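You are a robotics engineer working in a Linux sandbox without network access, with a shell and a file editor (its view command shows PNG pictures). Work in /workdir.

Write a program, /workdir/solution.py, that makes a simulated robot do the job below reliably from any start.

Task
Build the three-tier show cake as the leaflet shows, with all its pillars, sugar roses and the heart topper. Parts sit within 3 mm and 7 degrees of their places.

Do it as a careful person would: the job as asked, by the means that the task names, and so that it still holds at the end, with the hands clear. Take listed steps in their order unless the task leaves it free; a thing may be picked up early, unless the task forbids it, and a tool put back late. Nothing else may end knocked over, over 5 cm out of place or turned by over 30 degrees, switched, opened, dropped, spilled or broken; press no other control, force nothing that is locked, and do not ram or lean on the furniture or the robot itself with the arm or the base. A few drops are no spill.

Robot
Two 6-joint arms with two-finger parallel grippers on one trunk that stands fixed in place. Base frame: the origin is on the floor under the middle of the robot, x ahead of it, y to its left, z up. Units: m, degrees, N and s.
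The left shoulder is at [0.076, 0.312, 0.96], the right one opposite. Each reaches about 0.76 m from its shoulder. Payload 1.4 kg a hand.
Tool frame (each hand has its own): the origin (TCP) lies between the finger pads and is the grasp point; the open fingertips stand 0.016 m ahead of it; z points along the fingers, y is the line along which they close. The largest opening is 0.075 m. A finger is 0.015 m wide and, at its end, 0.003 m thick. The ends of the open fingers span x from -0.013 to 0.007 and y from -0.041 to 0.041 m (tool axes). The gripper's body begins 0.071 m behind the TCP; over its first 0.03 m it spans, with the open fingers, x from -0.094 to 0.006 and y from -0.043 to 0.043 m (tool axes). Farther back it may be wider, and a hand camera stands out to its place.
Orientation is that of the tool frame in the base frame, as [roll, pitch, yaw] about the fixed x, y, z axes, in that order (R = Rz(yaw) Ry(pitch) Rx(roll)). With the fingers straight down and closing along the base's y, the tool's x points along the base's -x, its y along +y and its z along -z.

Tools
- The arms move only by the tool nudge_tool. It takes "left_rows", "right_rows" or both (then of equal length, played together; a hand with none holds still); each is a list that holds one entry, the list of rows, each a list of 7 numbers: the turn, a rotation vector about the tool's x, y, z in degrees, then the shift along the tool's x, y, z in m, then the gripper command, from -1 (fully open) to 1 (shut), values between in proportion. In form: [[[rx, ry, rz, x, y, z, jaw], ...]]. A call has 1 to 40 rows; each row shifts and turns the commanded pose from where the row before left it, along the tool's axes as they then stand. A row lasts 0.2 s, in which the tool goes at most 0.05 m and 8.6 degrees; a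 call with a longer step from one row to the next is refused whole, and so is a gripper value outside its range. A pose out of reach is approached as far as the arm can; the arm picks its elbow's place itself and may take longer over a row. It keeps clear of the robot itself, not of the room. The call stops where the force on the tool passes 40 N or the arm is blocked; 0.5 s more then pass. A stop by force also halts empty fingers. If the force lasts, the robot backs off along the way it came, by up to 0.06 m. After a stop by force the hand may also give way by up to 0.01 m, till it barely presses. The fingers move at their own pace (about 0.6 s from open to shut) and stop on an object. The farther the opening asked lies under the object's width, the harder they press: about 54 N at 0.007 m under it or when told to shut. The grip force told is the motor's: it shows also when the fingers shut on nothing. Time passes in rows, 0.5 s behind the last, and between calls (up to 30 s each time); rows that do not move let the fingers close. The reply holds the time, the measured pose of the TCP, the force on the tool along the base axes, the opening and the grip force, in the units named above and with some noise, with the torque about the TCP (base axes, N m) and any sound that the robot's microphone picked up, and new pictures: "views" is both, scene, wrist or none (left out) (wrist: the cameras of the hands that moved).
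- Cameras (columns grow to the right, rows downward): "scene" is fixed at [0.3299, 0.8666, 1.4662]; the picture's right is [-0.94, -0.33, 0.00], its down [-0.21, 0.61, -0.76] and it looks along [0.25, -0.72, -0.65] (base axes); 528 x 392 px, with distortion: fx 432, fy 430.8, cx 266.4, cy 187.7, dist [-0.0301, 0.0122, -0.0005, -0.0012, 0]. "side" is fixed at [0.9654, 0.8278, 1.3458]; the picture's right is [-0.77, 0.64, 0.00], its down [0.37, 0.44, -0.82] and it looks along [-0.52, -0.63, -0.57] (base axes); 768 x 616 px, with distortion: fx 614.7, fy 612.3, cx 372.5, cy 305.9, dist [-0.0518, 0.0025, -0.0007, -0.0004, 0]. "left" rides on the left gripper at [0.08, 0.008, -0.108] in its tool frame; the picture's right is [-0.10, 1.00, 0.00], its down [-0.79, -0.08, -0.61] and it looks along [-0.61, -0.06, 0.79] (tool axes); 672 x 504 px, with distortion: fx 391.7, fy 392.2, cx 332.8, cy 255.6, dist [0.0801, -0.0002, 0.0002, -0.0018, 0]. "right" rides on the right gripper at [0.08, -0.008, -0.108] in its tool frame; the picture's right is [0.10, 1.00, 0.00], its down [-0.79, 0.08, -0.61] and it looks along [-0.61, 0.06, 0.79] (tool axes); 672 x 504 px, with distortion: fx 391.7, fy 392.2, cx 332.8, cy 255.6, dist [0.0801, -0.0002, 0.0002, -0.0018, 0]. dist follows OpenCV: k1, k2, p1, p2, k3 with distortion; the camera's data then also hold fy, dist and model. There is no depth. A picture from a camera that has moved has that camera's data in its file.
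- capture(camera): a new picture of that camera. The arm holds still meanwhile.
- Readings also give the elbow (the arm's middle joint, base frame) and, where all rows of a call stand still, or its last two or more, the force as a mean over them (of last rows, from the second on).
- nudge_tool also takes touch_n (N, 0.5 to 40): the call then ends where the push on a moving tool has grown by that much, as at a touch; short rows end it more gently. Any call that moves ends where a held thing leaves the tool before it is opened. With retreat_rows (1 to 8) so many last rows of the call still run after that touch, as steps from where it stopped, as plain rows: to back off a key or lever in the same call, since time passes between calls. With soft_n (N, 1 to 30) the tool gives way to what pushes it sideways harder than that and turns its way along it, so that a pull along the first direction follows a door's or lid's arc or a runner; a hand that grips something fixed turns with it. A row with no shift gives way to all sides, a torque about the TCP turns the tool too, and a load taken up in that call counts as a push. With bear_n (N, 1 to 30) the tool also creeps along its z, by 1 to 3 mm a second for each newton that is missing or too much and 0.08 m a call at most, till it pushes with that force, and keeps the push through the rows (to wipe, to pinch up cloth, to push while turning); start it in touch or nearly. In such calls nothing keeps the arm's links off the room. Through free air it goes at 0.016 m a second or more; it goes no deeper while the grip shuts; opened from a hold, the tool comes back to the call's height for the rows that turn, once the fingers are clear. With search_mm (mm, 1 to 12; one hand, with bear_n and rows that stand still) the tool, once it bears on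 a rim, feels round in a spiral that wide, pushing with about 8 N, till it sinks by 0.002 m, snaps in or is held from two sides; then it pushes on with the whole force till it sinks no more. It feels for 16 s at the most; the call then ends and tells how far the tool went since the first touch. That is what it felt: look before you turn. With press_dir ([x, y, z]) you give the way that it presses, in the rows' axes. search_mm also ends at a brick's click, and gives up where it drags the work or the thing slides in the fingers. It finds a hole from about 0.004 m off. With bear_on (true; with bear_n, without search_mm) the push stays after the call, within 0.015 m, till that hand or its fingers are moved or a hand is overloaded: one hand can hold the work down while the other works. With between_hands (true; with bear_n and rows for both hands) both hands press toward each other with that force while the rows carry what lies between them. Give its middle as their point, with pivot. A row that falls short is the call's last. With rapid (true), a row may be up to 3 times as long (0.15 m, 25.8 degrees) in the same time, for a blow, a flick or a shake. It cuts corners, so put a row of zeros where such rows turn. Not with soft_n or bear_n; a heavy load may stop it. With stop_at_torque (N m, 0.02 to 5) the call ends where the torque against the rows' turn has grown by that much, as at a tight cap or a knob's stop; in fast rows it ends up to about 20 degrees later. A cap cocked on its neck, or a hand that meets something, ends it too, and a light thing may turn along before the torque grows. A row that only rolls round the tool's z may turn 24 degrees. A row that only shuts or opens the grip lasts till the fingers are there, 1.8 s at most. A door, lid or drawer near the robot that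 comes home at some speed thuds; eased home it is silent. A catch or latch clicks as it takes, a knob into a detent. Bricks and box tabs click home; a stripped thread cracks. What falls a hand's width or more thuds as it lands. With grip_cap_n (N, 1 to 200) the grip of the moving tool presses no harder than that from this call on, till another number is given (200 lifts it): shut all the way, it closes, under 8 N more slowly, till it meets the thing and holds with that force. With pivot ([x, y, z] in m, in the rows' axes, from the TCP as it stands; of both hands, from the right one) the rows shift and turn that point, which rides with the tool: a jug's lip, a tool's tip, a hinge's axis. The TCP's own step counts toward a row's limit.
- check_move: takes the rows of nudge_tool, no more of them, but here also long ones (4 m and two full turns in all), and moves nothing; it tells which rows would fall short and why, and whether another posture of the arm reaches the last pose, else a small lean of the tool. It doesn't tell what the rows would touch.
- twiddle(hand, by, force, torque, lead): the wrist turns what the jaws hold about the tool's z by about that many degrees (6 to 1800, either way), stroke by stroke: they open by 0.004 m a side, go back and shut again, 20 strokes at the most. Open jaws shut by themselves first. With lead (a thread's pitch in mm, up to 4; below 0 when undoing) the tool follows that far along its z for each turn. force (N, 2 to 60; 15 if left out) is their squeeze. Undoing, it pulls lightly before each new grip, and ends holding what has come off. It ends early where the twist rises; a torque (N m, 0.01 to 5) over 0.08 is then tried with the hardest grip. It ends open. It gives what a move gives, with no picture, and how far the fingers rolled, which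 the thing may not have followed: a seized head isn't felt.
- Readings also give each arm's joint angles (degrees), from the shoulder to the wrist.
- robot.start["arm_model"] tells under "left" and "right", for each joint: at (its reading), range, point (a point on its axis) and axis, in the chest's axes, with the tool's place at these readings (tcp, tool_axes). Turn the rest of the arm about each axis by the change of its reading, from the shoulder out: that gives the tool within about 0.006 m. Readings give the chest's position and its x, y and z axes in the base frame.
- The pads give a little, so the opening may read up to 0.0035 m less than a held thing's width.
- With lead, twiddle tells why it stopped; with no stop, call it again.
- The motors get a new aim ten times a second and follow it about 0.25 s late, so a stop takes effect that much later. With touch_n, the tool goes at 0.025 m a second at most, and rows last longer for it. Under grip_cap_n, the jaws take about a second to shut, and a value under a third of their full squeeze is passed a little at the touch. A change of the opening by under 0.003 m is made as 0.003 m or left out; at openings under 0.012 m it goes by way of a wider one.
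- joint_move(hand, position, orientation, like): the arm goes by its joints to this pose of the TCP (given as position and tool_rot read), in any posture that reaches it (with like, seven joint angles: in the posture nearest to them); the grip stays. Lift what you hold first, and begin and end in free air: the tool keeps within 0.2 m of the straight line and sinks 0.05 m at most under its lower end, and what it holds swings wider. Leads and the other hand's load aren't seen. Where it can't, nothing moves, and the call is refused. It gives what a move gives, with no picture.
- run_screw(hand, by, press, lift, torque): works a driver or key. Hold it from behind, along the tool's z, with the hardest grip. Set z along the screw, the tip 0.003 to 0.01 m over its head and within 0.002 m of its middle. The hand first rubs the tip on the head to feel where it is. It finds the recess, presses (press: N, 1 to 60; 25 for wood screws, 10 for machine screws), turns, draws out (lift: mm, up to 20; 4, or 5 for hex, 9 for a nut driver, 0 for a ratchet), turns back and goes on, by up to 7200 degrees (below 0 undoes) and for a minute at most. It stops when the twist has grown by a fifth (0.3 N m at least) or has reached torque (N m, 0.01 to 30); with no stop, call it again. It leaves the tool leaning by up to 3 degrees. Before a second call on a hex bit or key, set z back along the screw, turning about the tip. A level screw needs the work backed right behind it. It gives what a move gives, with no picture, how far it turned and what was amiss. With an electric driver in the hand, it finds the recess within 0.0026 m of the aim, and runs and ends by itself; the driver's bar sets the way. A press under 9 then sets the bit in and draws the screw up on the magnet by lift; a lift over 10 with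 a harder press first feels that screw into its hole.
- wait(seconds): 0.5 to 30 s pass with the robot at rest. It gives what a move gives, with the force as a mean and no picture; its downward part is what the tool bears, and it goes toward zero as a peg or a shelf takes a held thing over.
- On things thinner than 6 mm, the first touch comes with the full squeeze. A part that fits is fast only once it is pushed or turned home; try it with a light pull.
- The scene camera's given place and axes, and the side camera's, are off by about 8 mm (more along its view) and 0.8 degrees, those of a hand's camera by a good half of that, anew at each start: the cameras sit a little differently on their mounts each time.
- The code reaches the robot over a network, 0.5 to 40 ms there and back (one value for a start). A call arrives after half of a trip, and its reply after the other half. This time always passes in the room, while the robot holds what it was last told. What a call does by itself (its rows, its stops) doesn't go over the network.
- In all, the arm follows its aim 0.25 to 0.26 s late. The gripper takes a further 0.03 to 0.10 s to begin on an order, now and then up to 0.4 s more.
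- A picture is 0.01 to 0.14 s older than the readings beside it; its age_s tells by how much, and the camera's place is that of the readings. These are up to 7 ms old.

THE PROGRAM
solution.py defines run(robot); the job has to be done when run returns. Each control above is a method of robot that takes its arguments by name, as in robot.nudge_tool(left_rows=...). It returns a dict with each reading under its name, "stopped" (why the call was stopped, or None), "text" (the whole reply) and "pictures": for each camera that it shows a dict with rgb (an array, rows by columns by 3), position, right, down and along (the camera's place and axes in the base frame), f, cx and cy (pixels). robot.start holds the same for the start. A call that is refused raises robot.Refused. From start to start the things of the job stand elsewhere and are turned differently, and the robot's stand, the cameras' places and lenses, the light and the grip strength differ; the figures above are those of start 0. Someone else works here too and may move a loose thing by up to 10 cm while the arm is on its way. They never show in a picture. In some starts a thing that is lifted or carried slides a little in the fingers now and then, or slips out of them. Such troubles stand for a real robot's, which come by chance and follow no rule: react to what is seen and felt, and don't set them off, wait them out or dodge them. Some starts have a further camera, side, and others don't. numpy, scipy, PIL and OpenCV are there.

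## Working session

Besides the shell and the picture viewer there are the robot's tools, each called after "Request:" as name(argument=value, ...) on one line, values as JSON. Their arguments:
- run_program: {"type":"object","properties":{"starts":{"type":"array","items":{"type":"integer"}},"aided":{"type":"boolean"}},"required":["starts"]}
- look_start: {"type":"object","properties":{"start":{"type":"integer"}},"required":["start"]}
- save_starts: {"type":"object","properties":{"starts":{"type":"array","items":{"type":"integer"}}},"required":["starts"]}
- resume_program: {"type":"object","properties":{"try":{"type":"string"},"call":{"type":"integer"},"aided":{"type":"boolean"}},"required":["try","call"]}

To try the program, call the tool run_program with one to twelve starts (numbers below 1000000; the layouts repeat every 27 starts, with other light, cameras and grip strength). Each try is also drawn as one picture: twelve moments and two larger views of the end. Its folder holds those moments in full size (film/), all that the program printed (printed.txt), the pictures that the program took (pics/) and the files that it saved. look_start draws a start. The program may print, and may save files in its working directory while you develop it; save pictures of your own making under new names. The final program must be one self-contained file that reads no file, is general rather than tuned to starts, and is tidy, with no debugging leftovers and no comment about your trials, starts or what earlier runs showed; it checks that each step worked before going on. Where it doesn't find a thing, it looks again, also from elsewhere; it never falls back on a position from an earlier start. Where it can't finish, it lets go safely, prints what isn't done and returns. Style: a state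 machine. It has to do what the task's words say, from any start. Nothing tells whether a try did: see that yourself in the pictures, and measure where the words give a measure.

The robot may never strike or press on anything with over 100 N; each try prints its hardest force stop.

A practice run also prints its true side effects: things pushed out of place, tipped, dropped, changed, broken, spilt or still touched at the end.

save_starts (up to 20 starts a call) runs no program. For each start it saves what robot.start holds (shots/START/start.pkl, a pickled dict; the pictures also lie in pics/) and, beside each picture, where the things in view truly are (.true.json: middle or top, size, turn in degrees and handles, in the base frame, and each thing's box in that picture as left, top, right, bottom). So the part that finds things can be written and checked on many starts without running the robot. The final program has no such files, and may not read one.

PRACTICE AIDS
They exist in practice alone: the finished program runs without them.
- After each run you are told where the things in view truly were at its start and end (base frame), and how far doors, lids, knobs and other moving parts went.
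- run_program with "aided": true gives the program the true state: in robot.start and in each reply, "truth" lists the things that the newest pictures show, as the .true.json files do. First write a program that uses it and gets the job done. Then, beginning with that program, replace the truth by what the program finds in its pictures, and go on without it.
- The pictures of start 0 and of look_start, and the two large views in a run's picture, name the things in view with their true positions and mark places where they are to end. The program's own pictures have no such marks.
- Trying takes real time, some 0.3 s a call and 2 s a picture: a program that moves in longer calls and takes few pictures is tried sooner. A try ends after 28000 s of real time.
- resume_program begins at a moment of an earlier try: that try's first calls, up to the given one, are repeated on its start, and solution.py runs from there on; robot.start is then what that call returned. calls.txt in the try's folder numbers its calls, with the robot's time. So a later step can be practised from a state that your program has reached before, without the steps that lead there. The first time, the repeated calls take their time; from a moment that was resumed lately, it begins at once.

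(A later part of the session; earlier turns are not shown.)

View /workdir/tmp/m0.png

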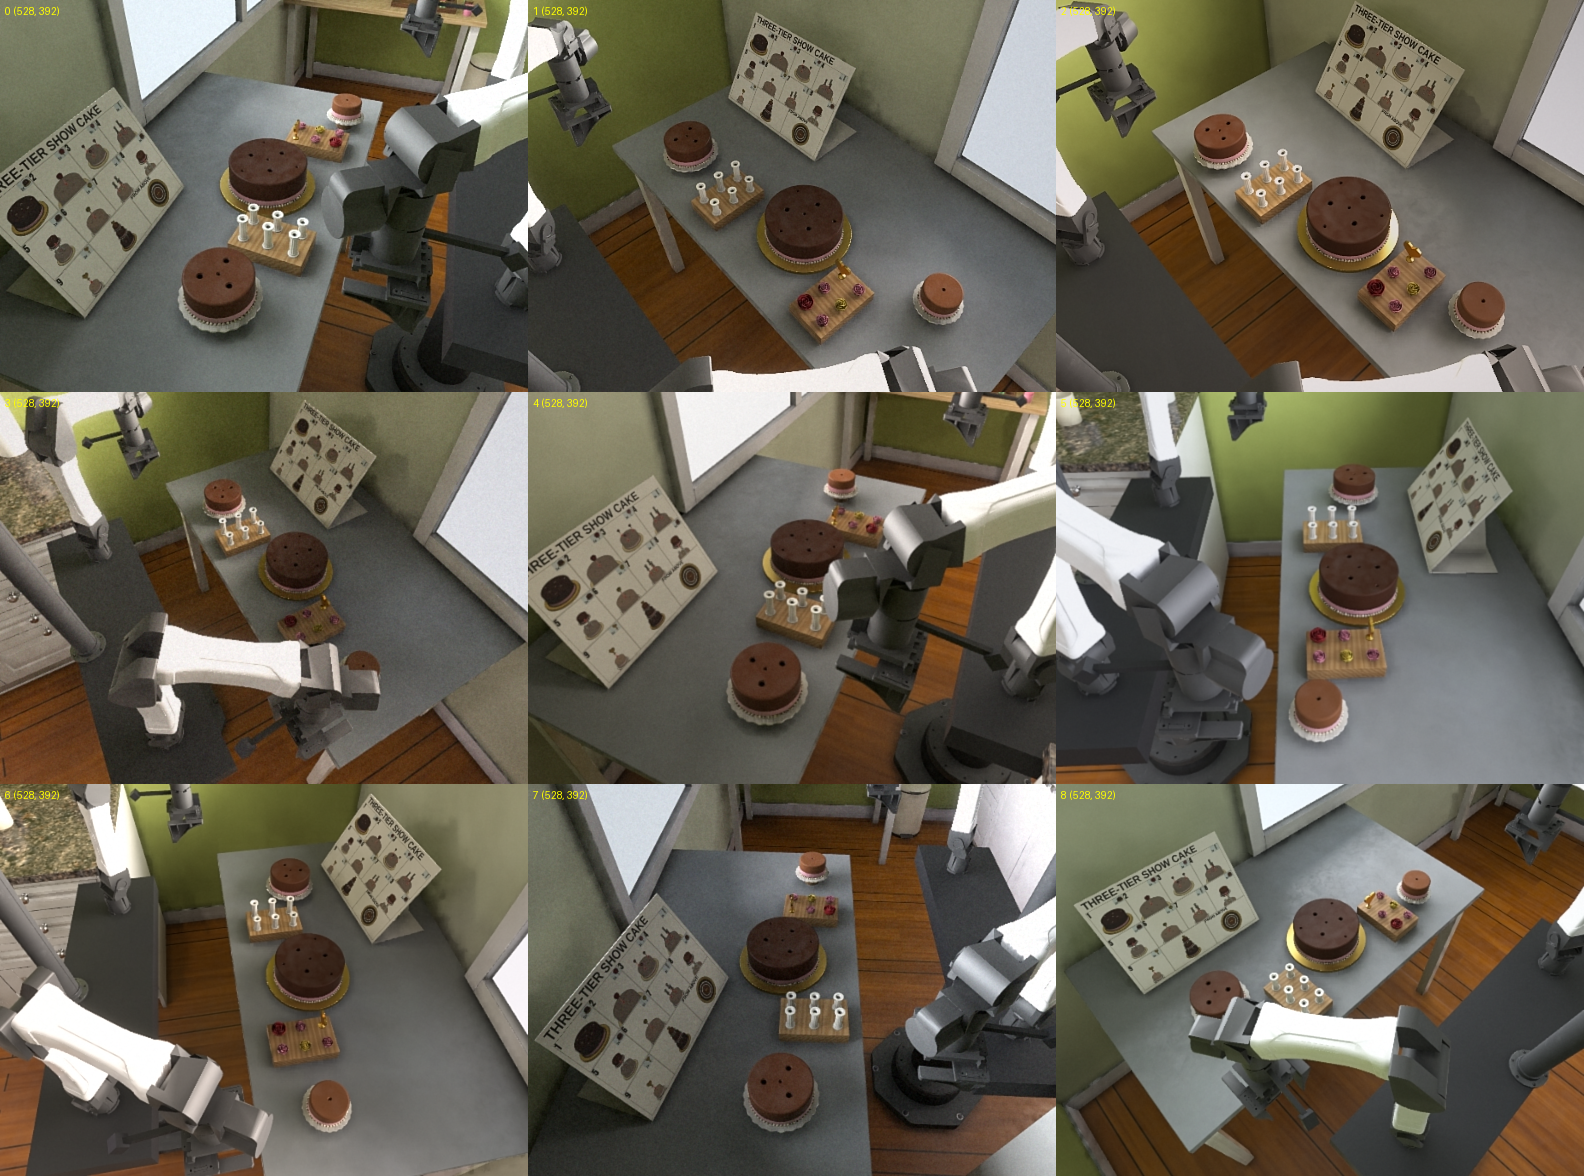

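View /workdir/tmp/m1.png

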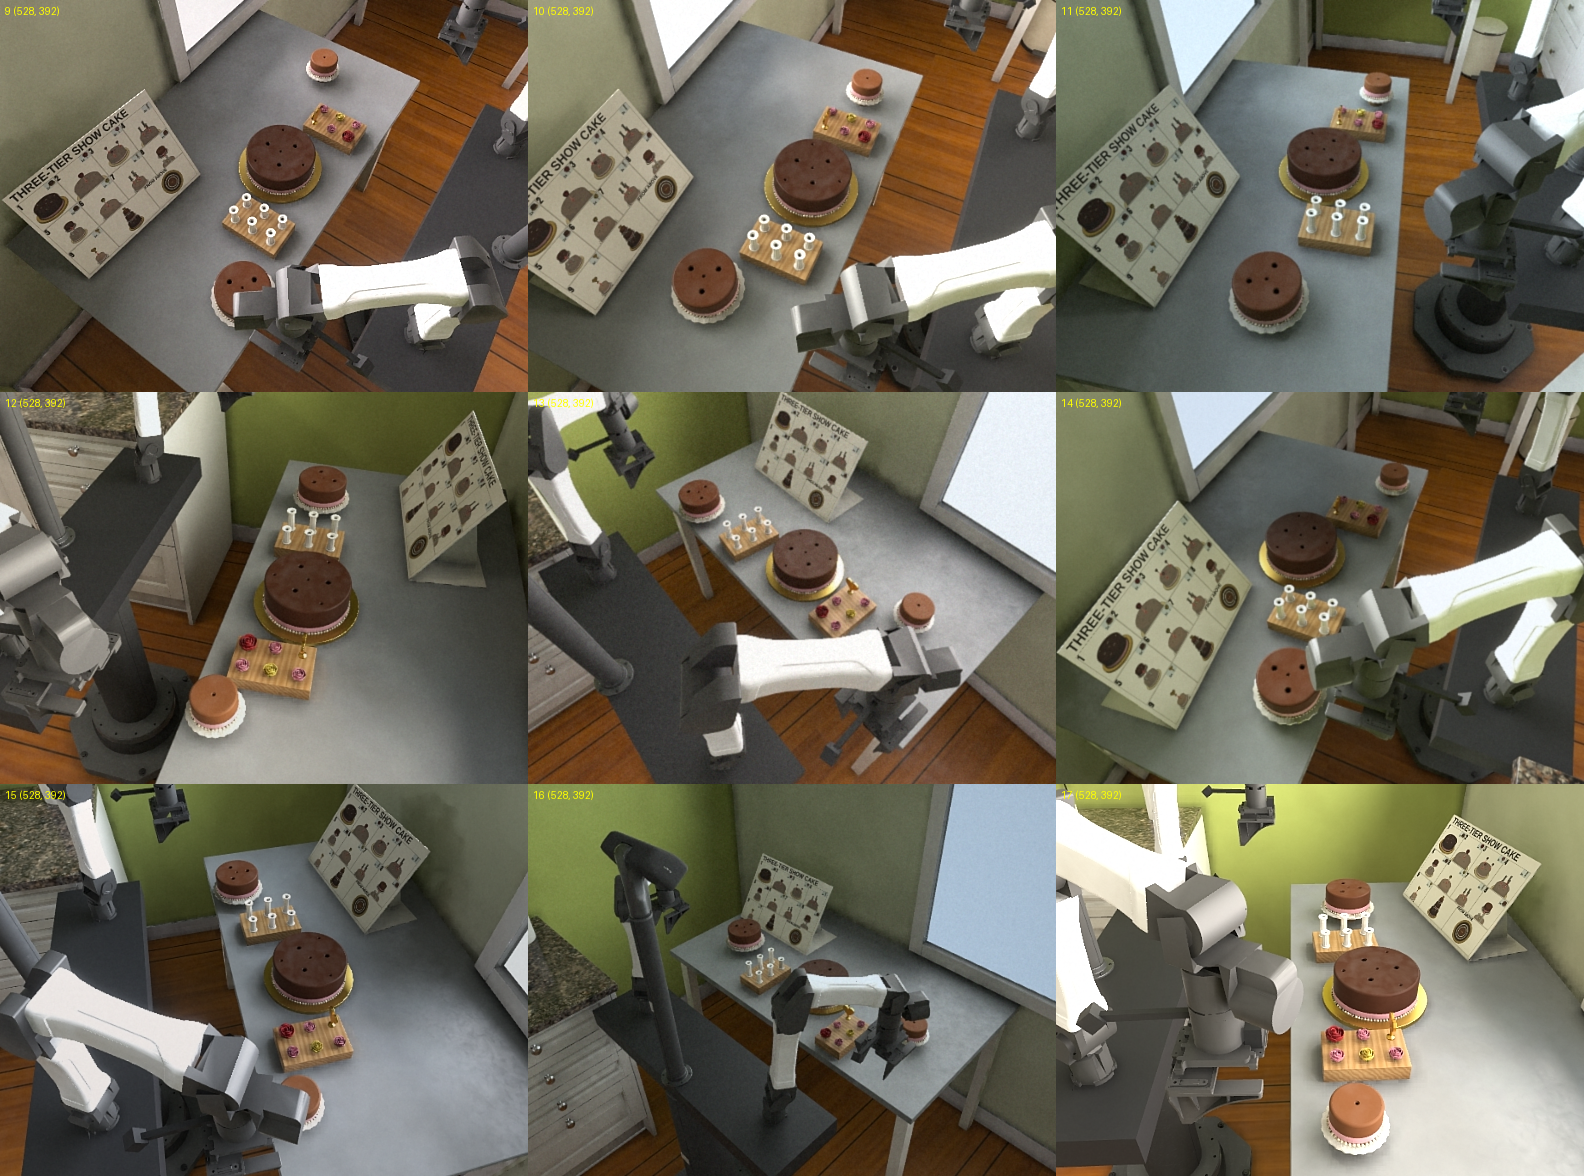

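View /workdir/tmp/m2.png

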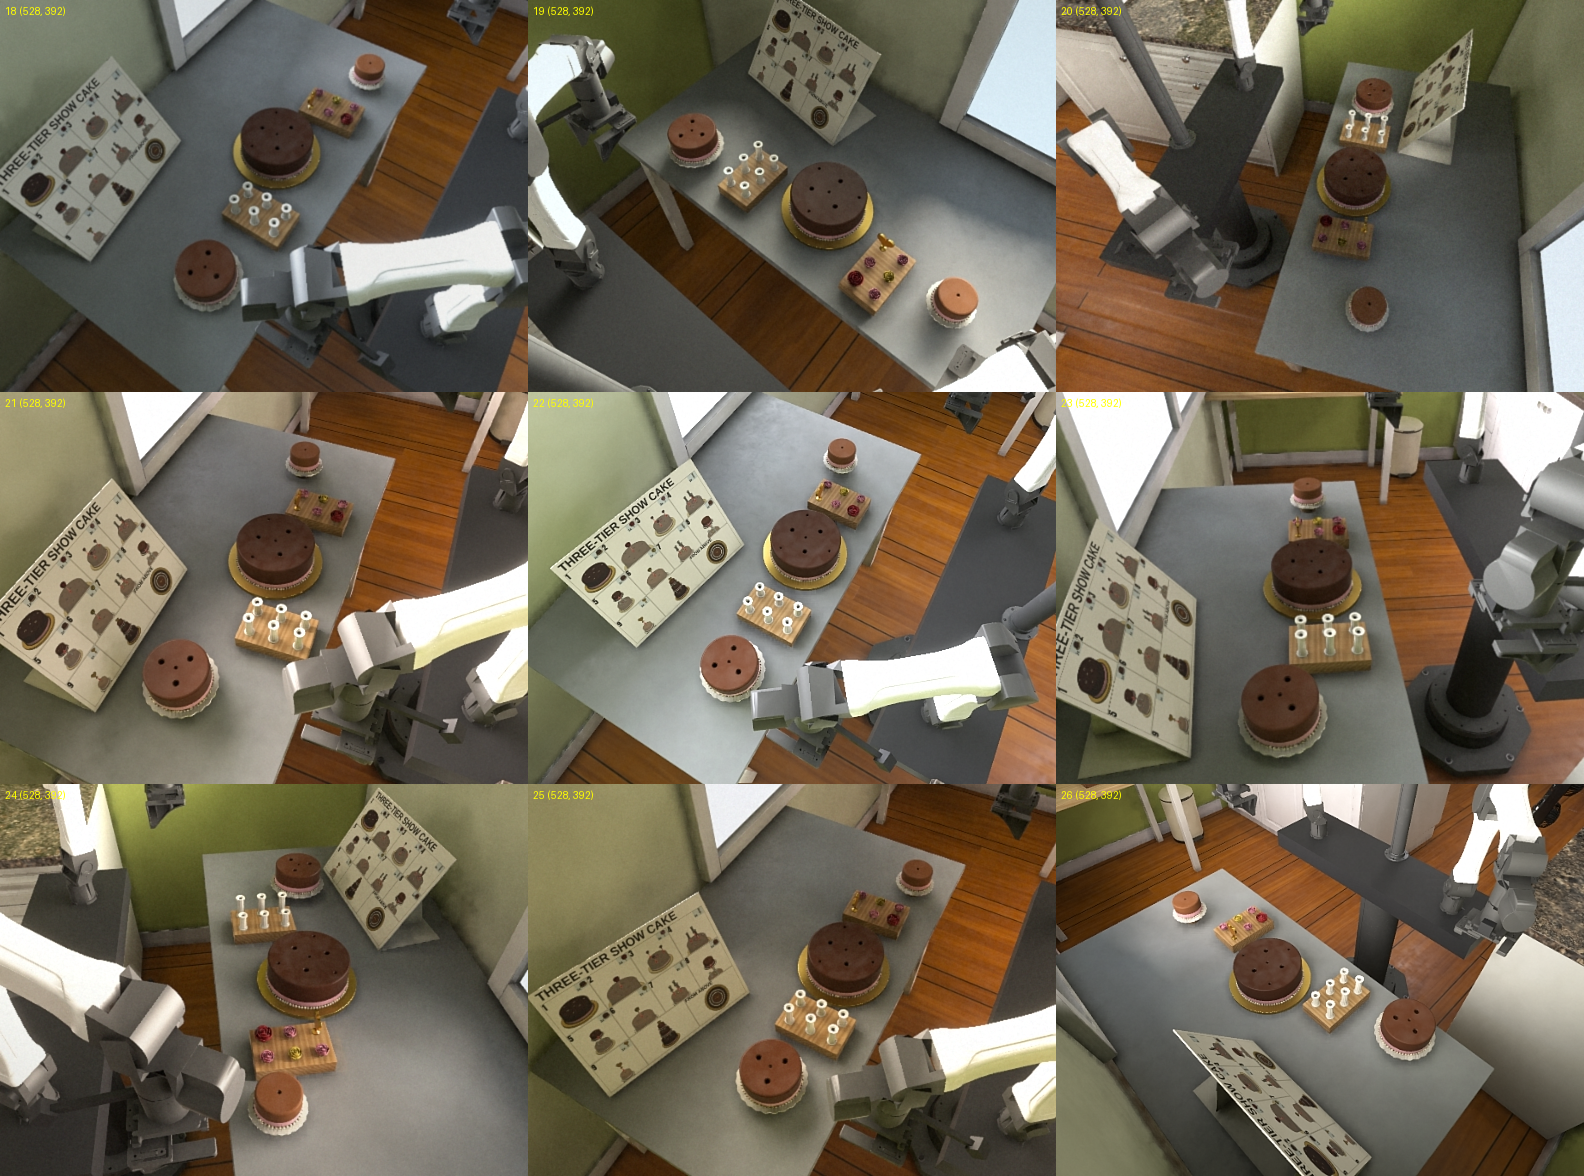

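Request:
look_start(start=1)

```text
clock: 0.0
left_position: [0.2528, 0.4768, 1.0162]
left_tool_rot: [179.2, 0.1, -180.0]
left_contact_force: [-0.3, -0.5, -0.8]
left_ft_torque: [-0.02, 0.04, -0.02]
left_finger_gap: 0.075
left_grip_force: 0.0
left_joint angles: [-36.4, 5.0, 0.0, 91.0, 83.3, 90.6, -36.4]
left_elbow: [0.095, 0.3261, 1.2231]
right_position: [0.2716, -0.4521, 0.9898]
right_tool_rot: [-179.1, -0.4, 180.0]
right_contact_force: [-0.4, -0.2, 0.1]
right_ft_torque: [-0.01, 0.0, -0.03]
right_finger_gap: 0.075
right_grip_force: 0.0
right_joint angles: [-30.3, 5.3, 0.0, 96.9, 77.7, 91.0, -30.2]
right_elbow: [0.0988, -0.3218, 1.2229]
chest position: [0.0001, 0.0001, 0.9599]
chest axes: [[1.0, 0.0004, 0.0], [-0.0004, 1.0, 0.0], [0.0, 0.0, 1.0]]
pictures: runs/003_start1/pics/000_scene.png, runs/003_start1/pics/000_right.png, runs/003_start1/pics/000_left.png, runs/003_start1/pics/000_side.png
```

```bash
cd /workdir; mkdir -p dev; cat > dev/kin.py <<'EOF'
import numpy as np, cv2
from scipy.spatial.transform import Rotation as Rot

def rotv(v):
    return cv2.Rodrigues(np.asarray(v, float).reshape(3, 1))[0]
def logm(R):
    return Rot.from_matrix(R).as_rotvec()
def pose(R, p):
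    T = np.eye(4); T[:3, :3] = R; T[:3, 3] = p
    return T
def inv(T):
    return pose(T[:3, :3].T, -T[:3, :3].T @ T[:3, 3])
def rpy(a):
    return Rot.from_euler('xyz', a, degrees=True).as_matrix()
def ortho(R):
    u, _, vt = np.linalg.svd(R); return u @ vt
def Rz(d): return rotv([0, 0, np.radians(d)])
def Ry(d): return rotv([0, np.radians(d), 0])
def Rx(d): return rotv([np.radians(d), 0, 0])
def tool_rot(heading, tilt, roll=0.0):
    """fingers lean by tilt from straight down toward heading"""
    return Rz(heading) @ Ry(-tilt) @ np.diag([-1., 1., -1.]) @ Rz(roll)

J = [0, 1, 3, 4, 5, 6]
class Kin:
    def __init__(self, start, hand):
        m = start['arm_model'][hand]
        C = pose(ortho(np.array(start['chest axes']).T), start['chest position'])
        self.at = np.radians(m['at'])[J]
        self.lo, self.hi = np.radians(m['range'])[J].T
        self.pt = np.array(m['point'])[J] @ C[:3, :3].T + C[:3, 3]
        ax = np.array(m['axis'])[J] @ C[:3, :3].T
        self.ax = ax / np.linalg.norm(ax, axis=1, keepdims=True)
        self.T0 = C @ pose(ortho(np.array(m['tool_axes']).T), m['tcp'])
    def fk(self, q, full=False):
        T = np.eye(4); P = []; A = []
        for i in range(6):
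            P.append(T[:3, :3] @ self.pt[i] + T[:3, 3]); A.append(T[:3, :3] @ self.ax[i])
            R = rotv(self.ax[i] * (q[i] - self.at[i]))
            T = T @ pose(R, self.pt[i] - R @ self.pt[i])
        T = T @ self.T0
        return (T, np.array(P), np.array(A)) if full else T
    def jac(self, q):
        T, P, A = self.fk(q, True)
        return T, np.vstack([np.cross(A, T[:3, 3] - P).T, A.T])
    def ik(self, G, q=None, n=60):
        q = self.at.copy() if q is None else np.array(q, float)
        w = np.array([1, 1, 1, .3, .3, .3])
        for _ in range(n):
            T, Jm = self.jac(q)
            e = np.r_[G[:3, 3] - T[:3, 3], logm(G[:3, :3] @ T[:3, :3].T)] * w
            if np.linalg.norm(e) < 1e-5: break
            Jw = Jm * w[:, None]
            dq = np.linalg.solve(Jw.T @ Jw + (1e-5 + 0.02 * e @ e) * np.eye(6), Jw.T @ e)
            dq *= min(1, .4 / np.abs(dq).max())
            q = np.clip(q + dq, self.lo, self.hi)
        return q, np.linalg.norm(e)
EOF
cat > dev/t1.py <<'EOF'
import sys; sys.path.insert(0,'dev')
from kin import *
import pickle
np.set_printoptions(precision=3,suppress=True,linewidth=150)
s=pickle.load(open('shots/0/start.pkl','rb'))
K={h:Kin(s,h) for h in ['left','right']}
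for h in K:
    k=K[h]; print(h,k.fk(k.at)[:3], s[h+'_position']); print(rpy(s[h+'_tool_rot']))
    print(np.linalg.norm(np.diff(k.pt,axis=0),axis=1))
def mintilt(h,p,dh=0,roll=0):
    k=K[h]; b=k.pt[0]
    head=np.degrees(np.arctan2(p[1]-b[1],p[0]-b[0]))+dh
    out=[]
    for t in range(0,125,5):
        q,e=k.ik(pose(tool_rot(head,t,roll),p))
        if e<1e-3 and q[2]>np.radians(15): out.append(t)
    return out[:1]+out[-1:]
for h,n,p in [('left','pillar far',[.6,.21,.81]),('left','pillar near',[.45,.27,.81]),('left','large c',[.627,.018,.87]),('left','large far',[.68,-0.01,.87]),('right','large c',[.627,.04,.85]),('right','large far',[.70,.08,.85]),
  ('right','rose far',[.6,-.14,.785]),('right','rose near',[.45,-.2,.785]),('left','med c',[.66,.02,1.0]),('right','med c',[.627,.04,.98]),('right','top',[.627,.04,1.11]),('left','top',[.627,.018,1.11]),
  ('left','medrim',[.37,.43,.78]),('left','medrim',[.58,.41,.78]),('right','smallrim',[.39,-.3,.78]),('right','smallrim',[.63,-.34,.78]),('right','small place',[.58,0,1.025]),('left','med place',[.55,.05,.90])]:
    print(h,n,p,'roll0',mintilt(h,p),'roll90',mintilt(h,p,0,90),'roll-90',mintilt(h,p,0,-90), 'roll115',mintilt(h,p,0,115))
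EOF
python3 dev/t1.py
```

```text
left [[-1.    -0.003  0.006  0.254]
 [-0.003  1.     0.016  0.477]
 [-0.006  0.016 -1.     0.989]] [0.2546, 0.4769, 0.9889]
[[-1.    -0.004  0.005]
 [-0.003  1.     0.016]
 [-0.005  0.016 -1.   ]]
[0.046 0.264 0.252 0.084 0.053]
right [[-1.     0.001 -0.006  0.269]
 [ 0.001  1.    -0.021 -0.451]
 [ 0.006 -0.021 -1.     0.987]] [0.2686, -0.4508, 0.9872]
[[-1.     0.002 -0.005]
 [ 0.002  1.    -0.021]
 [ 0.005 -0.021 -1.   ]]
[0.046 0.264 0.252 0.084 0.053]
left pillar far [0.6, 0.21, 0.81] roll0 [20, 85] roll90 [10, 85] roll-90 [5, 85] roll115 [5, 80]
left pillar near [0.45, 0.27, 0.81] roll0 [0, 70] roll90 [0, 65] roll-90 [0, 65] roll115 [0, 65]
left large c [0.627, 0.018, 0.87] roll0 [40, 105] roll90 [30, 100] roll-90 [30, 100] roll115 [25, 100]
left large far [0.68, -0.01, 0.87] roll0 [55, 115] roll90 [45, 120] roll-90 [45, 120] roll115 [40, 115]
right large c [0.627, 0.04, 0.85] roll0 [45, 105] roll90 [35, 110] roll-90 [35, 110] roll115 [30, 120]
right large far [0.7, 0.08, 0.85] roll0 [70, 115] roll90 [65, 100] roll-90 [65, 100] roll115 [60, 95]
right rose far [0.6, -0.14, 0.785] roll0 [20, 85] roll90 [10, 85] roll-90 [10, 85] roll115 [5, 85]
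right rose near [0.45, -0.2, 0.785] roll0 [0, 70] roll90 [0, 65] roll-90 [0, 65] roll115 [0, 60]
left med c [0.66, 0.02, 1.0] roll0 [60, 120] roll90 [50, 120] roll-90 [50, 120] roll115 [45, 120]
right med c [0.627, 0.04, 0.98] roll0 [55, 115] roll90 [45, 120] roll-90 [45, 120] roll115 [40, 120]
right top [0.627, 0.04, 1.11] roll0 [70, 120] roll90 [60, 120] roll-90 [60, 120] roll115 [55, 120]
left top [0.627, 0.018, 1.11] roll0 [65, 120] roll90 [55, 120] roll-90 [55, 120] roll115 [50, 120]
left medrim [0.37, 0.43, 0.78] roll0 [0, 60] roll90 [0, 55] roll-90 [0, 55] roll115 [0, 55]
left medrim [0.58, 0.41, 0.78] roll0 [10, 85] roll90 [0, 80] roll-90 [0, 80] roll115 [0, 80]
right smallrim [0.39, -0.3, 0.78] roll0 [0, 60] roll90 [0, 55] roll-90 [0, 55] roll115 [0, 55]
right smallrim [0.63, -0.34, 0.78] roll0 [20, 90] roll90 [10, 85] roll-90 [10, 85] roll115 [10, 85]
right small place [0.58, 0, 1.025] roll0 [45, 115] roll90 [35, 110] roll-90 [35, 110] roll115 [35, 110]
left med place [0.55, 0.05, 0.9] roll0 [25, 95] roll90 [15, 90] roll-90 [15, 90] roll115 [10, 90]
```

```bash
cd /workdir; python3 -c "
from PIL import Image
W=Image.new('RGB',(1536,1232))
for i,s in enumerate([1,2,7,13]):
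    W.paste(Image.open(f'shots/{s}/pics/000_side.png').convert('RGB'),((i%2)*768,(i//2)*616))
W.save('tmp/a.png')"
```

```text
(no output)
```

View /workdir/tmp/a.png

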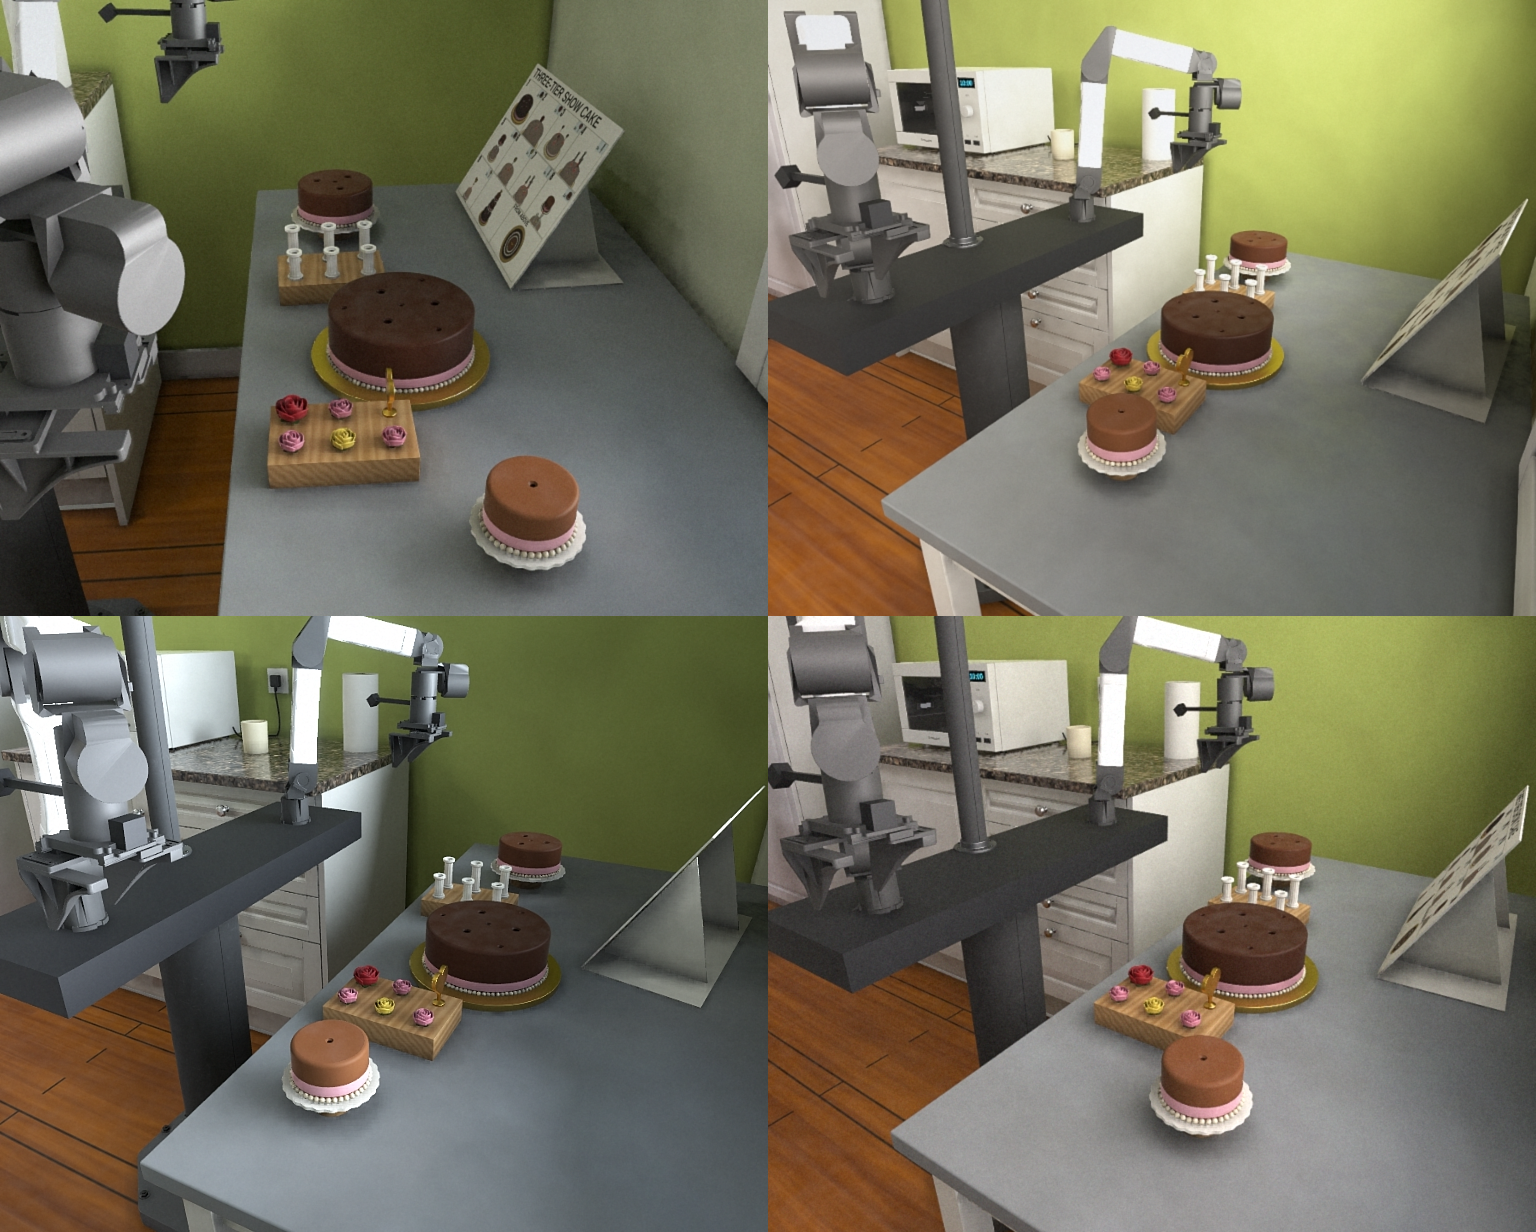

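```bash
cd /workdir; cat > dev/arm0.py <<'EOF'
import pickle
LOG=[]
class Arm:
    def __init__(self, robot, hand):
        self.robot, self.hand = robot, hand
        self.kin = Kin(robot.start, hand)
        self.r = robot.start
        self.cmd = self.read()
        self.jaw = -1.0
    def read(self, r=None):
        r = r or self.r
        return pose(rpy(r[self.hand + '_tool_rot']), r[self.hand + '_position'])
    def rows(self, A, G, step=.03, ang=8., jaw=None):
        rv = logm(A[:3, :3].T @ G[:3, :3])
        n = max(1, int(np.ceil(max(np.linalg.norm(G[:3, 3] - A[:3, 3]) / step, np.degrees(np.linalg.norm(rv)) / ang))))
        out = []
        for i in range(n):
            R = A[:3, :3] @ rotv(rv * i / n)
            out.append([*np.degrees(rv / n), *(R.T @ (G[:3, 3] - A[:3, 3]) / n), self.jaw])
        return [[float(v) for v in r] for r in out]
    def call(self, rows, tag='', **kw):
        kw.setdefault('views','none')
        self.r = self.robot.nudge_tool(**{self.hand + '_rows': [rows]}, **kw)
        return self.r
    def go(self, G, step=.03, ang=8., tag='', **kw):
        rows = self.rows(self.cmd, G, step, ang)
        while len(rows)>40:
            self.call(rows[:40]); rows=rows[40:]
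        r = self.call(rows, **kw)
        self.cmd = G.copy()
        self.report(tag)
        return r
    def report(self, tag=''):
        M = self.read(); G=self.cmd; r=self.r
        LOG.append(dict(tag=tag,hand=self.hand,cmd=G.copy(),r=r))
        print(f"{r['clock']:6.1f} {self.hand[0]} {tag} cmd {G[:3,3].round(4)} err {((M[:3,3]-G[:3,3])*1000).round(1)} rot {np.degrees(logm(M[:3,:3]@G[:3,:3].T)).round(1)} F {r[self.hand+'_contact_force']} gap {r[self.hand+'_finger_gap']} q {r[self.hand+'_joint angles']} stop {r['stopped']}")
    def look(self, tag='', cam=None):
        r = self.robot.capture(camera=cam or self.hand)
        LOG.append(dict(tag=tag,hand=self.hand,cmd=self.cmd.copy(),r=r))
        return r
    def head(self,p):
        b=self.kin.pt[0]
        return np.degrees(np.arctan2(p[1]-b[1],p[0]-b[0]))
    def at(self,p,tilt,roll=0,dh=0):
        return pose(tool_rot(self.head(p)+dh,tilt,roll),p)
def save():
    pickle.dump(LOG,open('log.pkl','wb'))
EOF
cat > dev/e1.py <<'EOF'
def run(robot):
    np.set_printoptions(suppress=True,linewidth=200)
    L=Arm(robot,'left'); R=Arm(robot,'right')
    r=L.go(L.at([.35,.42,1.02],10),tag='a',views='wrist'); print(r['text']); print(r.keys())
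    r=L.call([[0,0,0,0,0,0,-1]]*2); L.report('still')
    r=L.call([[0,0,0,0,0,0,-1]]*2); L.report('still')
    r=L.look('cap'); print(r['text']); print(r.keys())
    L.go(L.at([.5,.42,.95],0),tag='b',views='wrist')
    L.go(L.at([.5,.25,.95],0),tag='c',views='wrist')
    L.go(L.at([.55,.12,.93],25),tag='d',views='wrist')
    L.go(L.at([.62,.30,.96],30),tag='e',views='wrist')
    L.go(L.at([.72,.32,.96],55),tag='f',views='wrist')
    L.go(L.at([.74,.22,.93],55),tag='g',views='wrist')
    L.go(L.at([.74,.40,.93],55),tag='h',views='wrist')
    L.go(L.at([.35,.42,1.02],10),tag='a',views='wrist')
    R.go(R.at([.45,-.33,.92],0),tag='a',views='wrist')
    R.go(R.at([.50,-.19,.90],0),tag='b',views='wrist')
    R.go(R.at([.52,-.19,.85],30),tag='c',views='wrist')
    R.go(R.at([.55,-.05,.93],30),tag='d',views='both')
    save()
EOF
cat dev/kin.py dev/arm0.py dev/e1.py > solution.py
```

```text
(no output)
```

Request:
run_program(starts=[0], aided=true)

```text
start 0: the program ran to its end; ended at 25 s after 16 calls; force stops 0; side effects: none; picture: runs/004_start0/film.png
truly, at the start (base frame, m): large dummy tier middle [0.609, 0.034, 0.783], turned -94.0 degrees; medium dummy tier middle [0.57, 0.42, 0.803], turned -61.0 degrees; small dummy tier middle [0.478, -0.335, 0.798], turned -43.0 degrees; long pillar middle [0.469, 0.271, 0.794], turned 87.0 degrees; short pillar middle [0.466, 0.215, 0.786], turned 87.0 degrees; long pillar middle [0.527, 0.268, 0.794], turned 87.0 degrees; short pillar middle [0.524, 0.212, 0.786], turned 87.0 degrees; long pillar middle [0.584, 0.265, 0.794], turned 87.0 degrees; short pillar middle [0.581, 0.209, 0.786], turned 87.0 degrees; pink sugar rose middle [0.472, -0.213, 0.774], turned -120.0 degrees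; pink sugar rose middle [0.53, -0.157, 0.774], turned 140.0 degrees; pink sugar rose middle [0.588, -0.213, 0.774], turned -20.0 degrees; red sugar rose middle [0.472, -0.157, 0.778], turned 90.0 degrees; yellow sugar rose middle [0.53, -0.213, 0.774], turned -70.0 degrees; heart topper middle [0.588, -0.157, 0.793], turned -90.0 degrees; wooden riser middle [0.478, -0.335, 0.758], turned 112.0 degrees
truly, at the end (base frame, m): large dummy tier middle [0.609, 0.034, 0.783], turned -94.0 degrees; medium dummy tier middle [0.57, 0.42, 0.803], turned -61.0 degrees; small dummy tier middle [0.478, -0.335, 0.798], turned -43.0 degrees; long pillar middle [0.469, 0.271, 0.794], turned 87.0 degrees; short pillar middle [0.466, 0.215, 0.786], turned 87.0 degrees; long pillar middle [0.527, 0.268, 0.794], turned 87.0 degrees; short pillar middle [0.524, 0.212, 0.786], turned 87.0 degrees; long pillar middle [0.584, 0.265, 0.794], turned 87.0 degrees; short pillar middle [0.581, 0.209, 0.786], turned 87.0 degrees; pink sugar rose middle [0.472, -0.213, 0.774], turned -120.0 degrees; pink sugar rose middle [0.53, -0.157, 0.774], turned 140.0 degrees; pink sugar rose middle [0.588, -0.213, 0.774], turned -20.0 degrees; red sugar rose middle [0.472, -0.157, 0.778], turned 90.0 degrees; yellow sugar rose middle [0.53, -0.213, 0.774], turned -70.0 degrees; heart topper middle [0.588, -0.157, 0.793], turned -90.0 degrees; flower rack middle [0.53, -0.185, 0.758], turned -90.0 degrees
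p', 'right_grip_force', 'right_joint angles', 'right_elbow', "left joints allow a turn about the tool's z of", 'chest position', 'chest axes', 'truth', 'pictures'])
   2.3 l still cmd [0.35 0.42 1.02] err [-2.6 -2.3 -0.5] rot [-0.   0.1 -0.3] F [-0.7, -0.7, -1.3] gap 0.0749 q [-22.3, 9.7, 0.0, 84.1, 76.3, 90.0, -0.1] stop None
   3.2 l still cmd [0.35 0.42 1.02] err [-2.6 -2.3 -0.4] rot [-0.   0.1 -0.3] F [-1.0, 0.0, 0.1] gap 0.0749 q [-22.3, 9.7, 0.0, 84.1, 76.3, 90.0, -0.1] stop None
taken
dict_keys(['stopped', 'text', 'taken', 'truth', 'pictures'])
   4.8 l b cmd [0.5  0.42 0.95] err [-40.    1.   18.7] rot [ 0.8 -2.9  1.9] F [-10.7, -3.3, -4.2] gap 0.0749 q [-16.9, 44.4, 0.0, 45.0, 87.5, 90.0, 0.4] stop None
   6.5 l c cmd [0.5  0.25 0.95] err [-34.   -0.6  17.3] rot [ 0.5 -3.1  1.6] F [-9.0, 1.0, -3.7] gap 0.0749 q [7.2, 41.1, 0.0, 51.0, 84.9, 90.9, 2.3] stop None
   8.0 l d cmd [0.55 0.12 0.93] err [-29.2   1.8  11.8] rot [ 0.8 -2.1  2.1] F [-3.2, 1.1, -1.0] gap 0.0749 q [21.9, 35.5, 0.0, 67.9, 49.9, 93.0, 2.8] stop None
  10.0 l e cmd [0.62 0.3  0.96] err [-36.3   4.3  22.7] rot [ 0.8 -2.8  1.9] F [-2.3, -0.1, -2.8] gap 0.0749 q [0.0, 37.7, 0.0, 57.1, 52.4, 91.7, 1.2] stop None
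  11.3 l f cmd [0.72 0.32 0.96] err [-38.7   6.   31.6] rot [ 0.7 -3.   1.7] F [-4.2, -0.3, 0.2] gap 0.0749 q [-2.0, 39.8, 0.0, 65.5, 16.7, 91.5, 0.3] stop None
  12.6 l g cmd [0.74 0.22 0.93] err [-34.   10.4  27.5] rot [ 0.8 -2.7  2. ] F [-10.7, 1.4, -2.3] gap 0.0749 q [6.7, 48.8, 0.0, 57.4, 16.3, 92.2, 0.2] stop None
  14.6 l h cmd [0.74 0.4  0.93] err [-38.1   7.7  33.4] rot [ 1.1 -3.2  1.9] F [-12.0, -2.7, -3.1] gap 0.0749 q [-9.2, 48.4, 0.0, 57.3, 16.0, 91.2, 0.1] stop None
  17.9 l a cmd [0.35 0.42 1.02] err [-40.4  -5.1   9. ] rot [ 1.1 -2.8  2.2] F [-0.2, -0.8, -1.3] gap 0.0749 q [-24.7, -0.8, 0.0, 93.4, 74.5, 89.9, -0.1] stop None
  20.0 r a cmd [ 0.45 -0.33  0.92] err [ 0.1 -0.3  1.1] rot [-0.2 -0.1  0.3] F [-10.1, -0.3, -1.9] gap 0.0749 q [-4.3, 38.0, 0.0, 67.2, 74.6, 90.2, -0.2] stop None
  21.8 r b cmd [ 0.5  -0.19  0.9 ] err [-0.9  0.2  2.9] rot [ 0.2 -0.5 -0.1] F [-9.2, -2.2, -1.9] gap 0.0749 q [14.0, 59.4, 0.0, 33.2, 86.9, 89.9, 0.2] stop None
  23.2 r c cmd [ 0.52 -0.19  0.85] err [-0.2  0.  -2.6] rot [-0.3  0.5 -0.2] F [6.6, 1.4, 0.9] gap 0.0749 q [13.5, 32.8, 0.0, 95.2, 22.6, 90.2, 0.2] stop None
  24.9 r d cmd [ 0.55 -0.05  0.93] err [ 0.4 -0.7  2. ] rot [ 0.2 -0.  -0. ] F [-9.7, -4.3, -2.5] gap 0.0749 q [26.9, 48.3, 0.0, 49.4, 52.2, 89.8, 0.0] stop None
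```

```bash
cd /workdir; ls -R runs/004_start0 | head -80; head -30 runs/004_start0/printed.txt; head -8 runs/004_start0/calls.txt | cut -c1-400
```

```text
runs/004_start0:
calls.txt
film
film.png
log.pkl
pics
printed.txt
solution.py

runs/004_start0/film:
00_0s.png
01_7s.png
02_7s.png
03_13s.png
04_13s.png
05_18s.png
06_18s.png
07_23s.png
08_23s.png
09_25s.png
10_25s.png
11_25s.png

runs/004_start0/pics:
000_left.json
000_left.png
000_right.json
000_right.png
000_scene.json
000_scene.png
000_side.json
000_side.png
001_left.json
001_left.png
004_left.json
004_left.png
005_left.json
005_left.png
006_left.json
006_left.png
008_left.json
008_left.png
009_left.json
009_left.png
010_left.json
010_left.png
011_left.json
011_left.png
013_left.json
013_left.png
014_left.json
014_left.png
016_right.json
016_right.png
017_right.json
017_right.png
018_right.json
018_right.png
020_right.json
020_right.png
020_scene.json
020_scene.png
   1.4 l a cmd [0.35 0.42 1.02] err [-2.5 -2.2 -0.4] rot [-0.   0.1 -0.3] F [-2.1, -1.0, -0.6] gap 0.0749 q [-22.3, 9.7, 0.0, 84.1, 76.3, 90.0, -0.1] stop None
clock: 1.4
left_position: [0.3475, 0.4178, 1.0196]
left_tool_rot: [-180.0, 9.9, -157.8]
left_contact_force: [-2.1, -1.0, -0.6]
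left_ft_torque: [-0.02, 0.03, -0.05]
left_finger_gap: 0.0749
left_grip_force: 0.2
left_joint angles: [-22.3, 9.7, 0.0, 84.1, 76.3, 90.0, -0.1]
left_elbow: [0.1199, 0.324, 1.2198]
right_position: [0.2686, -0.4508, 0.9872]
right_tool_rot: [-178.8, -0.3, 179.9]
right_contact_force: [0.0, 0.0, -0.3]
right_ft_torque: [-0.02, 0.02, 0.0]
right_finger_gap: 0.0749
right_grip_force: 0.1
right_joint angles: [-30.1, 4.5, 0.0, 98.3, 76.9, 91.2, -30.1]
right_elbow: [0.0951, -0.3199, 1.2229]
left joints allow a turn about the tool's z of: [120.0, -120.0]
chest position: [-0.0, 0.0, 0.96]
chest axes: [[1.0, 0.0, 0.0], [0.0, 1.0, 0.0], [0.0, 0.0, 1.0]]
dict_keys(['stopped', 'text', 'clock', 'left_position', 'left_tool_rot', 'left_contact_force', 'left_ft_torque', 'left_finger_gap', 'left_grip_force', 'left_joint angles', 'left_elbow', 'right_position', 'right_tool_rot', 'right_contact_force', 'right_ft_torque', 'right_finger_gap', 'right_grip_force', 'right_joint angles', 'right_elbow', "left joints allow a turn about the tool's z of", 'chest position', 'chest axes', 'truth', 'pictures'])
   2.3 l still cmd [0.35 0.42 1.02] err [-2.6 -2.3 -0.5] rot [-0.   0.1 -0.3] F [-0.7, -0.7, -1.3] gap 0.0749 q [-22.3, 9.7, 0.0, 84.1, 76.3, 90.0, -0.1] stop None
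   3.2 l still cmd [0.35 0.42 1.02] err [-2.6 -2.3 -0.4] rot [-0.   0.1 -0.3] F [-1.0, 0.0, 0.1] gap 0.0749 q [-22.3, 9.7, 0.0, 84.1, 76.3, 90.0, -0.1] stop None
taken
dict_keys(['stopped', 'text', 'taken', 'truth', 'pictures'])
   4.8 l b cmd [0.5  0.42 0.95] err [-40.    1.   18.7] rot [ 0.8 -2.9  1.9] F [-10.7, -3.3, -4.2] gap 0.0749 q [-16.9, 44.4, 0.0, 45.0, 87.5, 90.0, 0.4] stop None
   6.5 l c cmd [0.5  0.25 0.95] err [-34.   -0.6  17.3] rot [ 0.5 -3.1  1.6] F [-9.0, 1.0, -3.7] gap 0.0749 q [7.2, 41.1, 0.0, 51.0, 84.9, 90.9, 2.3] stop None
   8.0 l d cmd [0.55 0.12 0.93] err [-29.2   1.8  11.8] rot [ 0.8 -2.1  2.1] F [-3.2, 1.1, -1.0] gap 0.0749 q [21.9, 35.5, 0.0, 67.9, 49.9, 93.0, 2.8] stop None
  10.0 l e cmd [0.62 0.3  0.96] err [-36.3   4.3  22.7] rot [ 0.8 -2.8  1.9] F [-2.3, -0.1, -2.8] gap 0.0749 q [0.0, 37.7, 0.0, 57.1, 52.4, 91.7, 1.2] stop None
1 1.4 s nudge_tool
2 2.3 s nudge_tool
3 3.2 s nudge_tool
4 3.2 s capture
5 4.8 s nudge_tool
6 6.5 s nudge_tool
7 8.0 s nudge_tool
8 10.0 s nudge_tool
```

View /workdir/runs/004_start0/film.png

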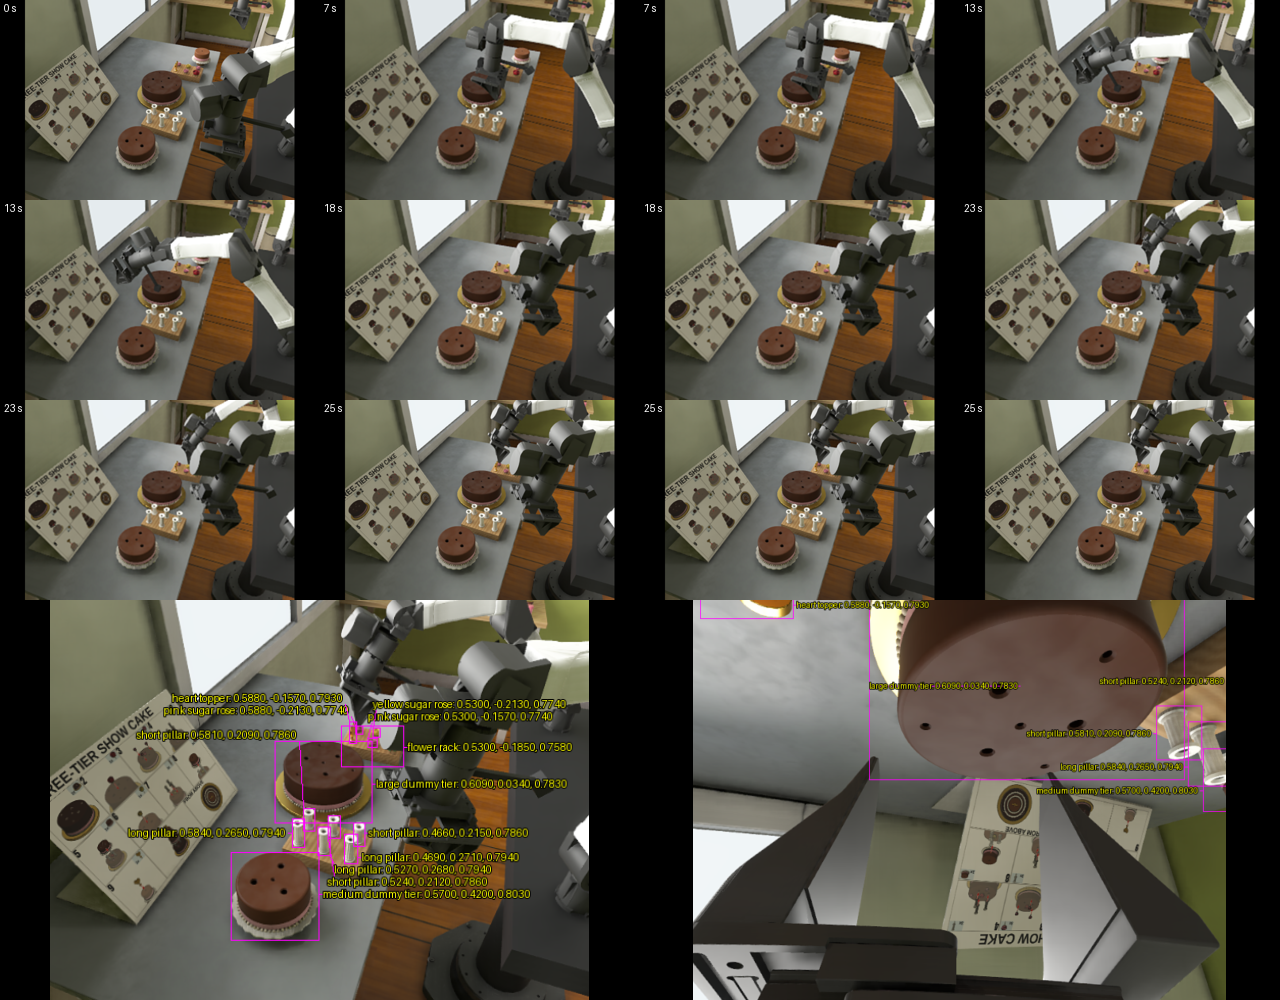

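```bash
cd /workdir; cat > dev/mont.py <<'EOF'
#!/usr/bin/env python3
import sys,os
from PIL import Image, ImageDraw
def mont(files,out='/workdir/tmp/a.png',cols=2,scale=1.0,flip=True):
    ims=[]
    for f in files:
        im=Image.open(f).convert('RGB')
        if flip and ('left' in f or 'right' in f): im=im.rotate(180)
        im=im.resize((int(im.width*scale),int(im.height*scale)),Image.LANCZOS)
        ImageDraw.Draw(im).text((4,4),os.path.basename(f),fill=(255,255,0))
        ims.append(im)
    w=max(i.width for i in ims);h=max(i.height for i in ims)
    cols=min(cols,len(ims))
    W=Image.new('RGB',(w*cols,h*((len(ims)+cols-1)//cols)))
    for k,i in enumerate(ims): W.paste(i,((k%cols)*w,(k//cols)*h))
    W.save(out)
if __name__=='__main__':
    out,cols,scale=sys.argv[1],int(sys.argv[2]),float(sys.argv[3])
    mont(sys.argv[4:],'/workdir/tmp/'+out+'.png',cols,scale)
EOF
chmod +x dev/mont.py; cd runs/004_start0/pics; ../../../dev/mont.py a 2 1 005_left.png 006_left.png 008_left.png 016_right.png 017_right.png 018_right.png;  ../../../dev/mont.py b 2 1.2 009_left.png 010_left.png 011_left.png 013_left.png
```

```text
(no output)
```

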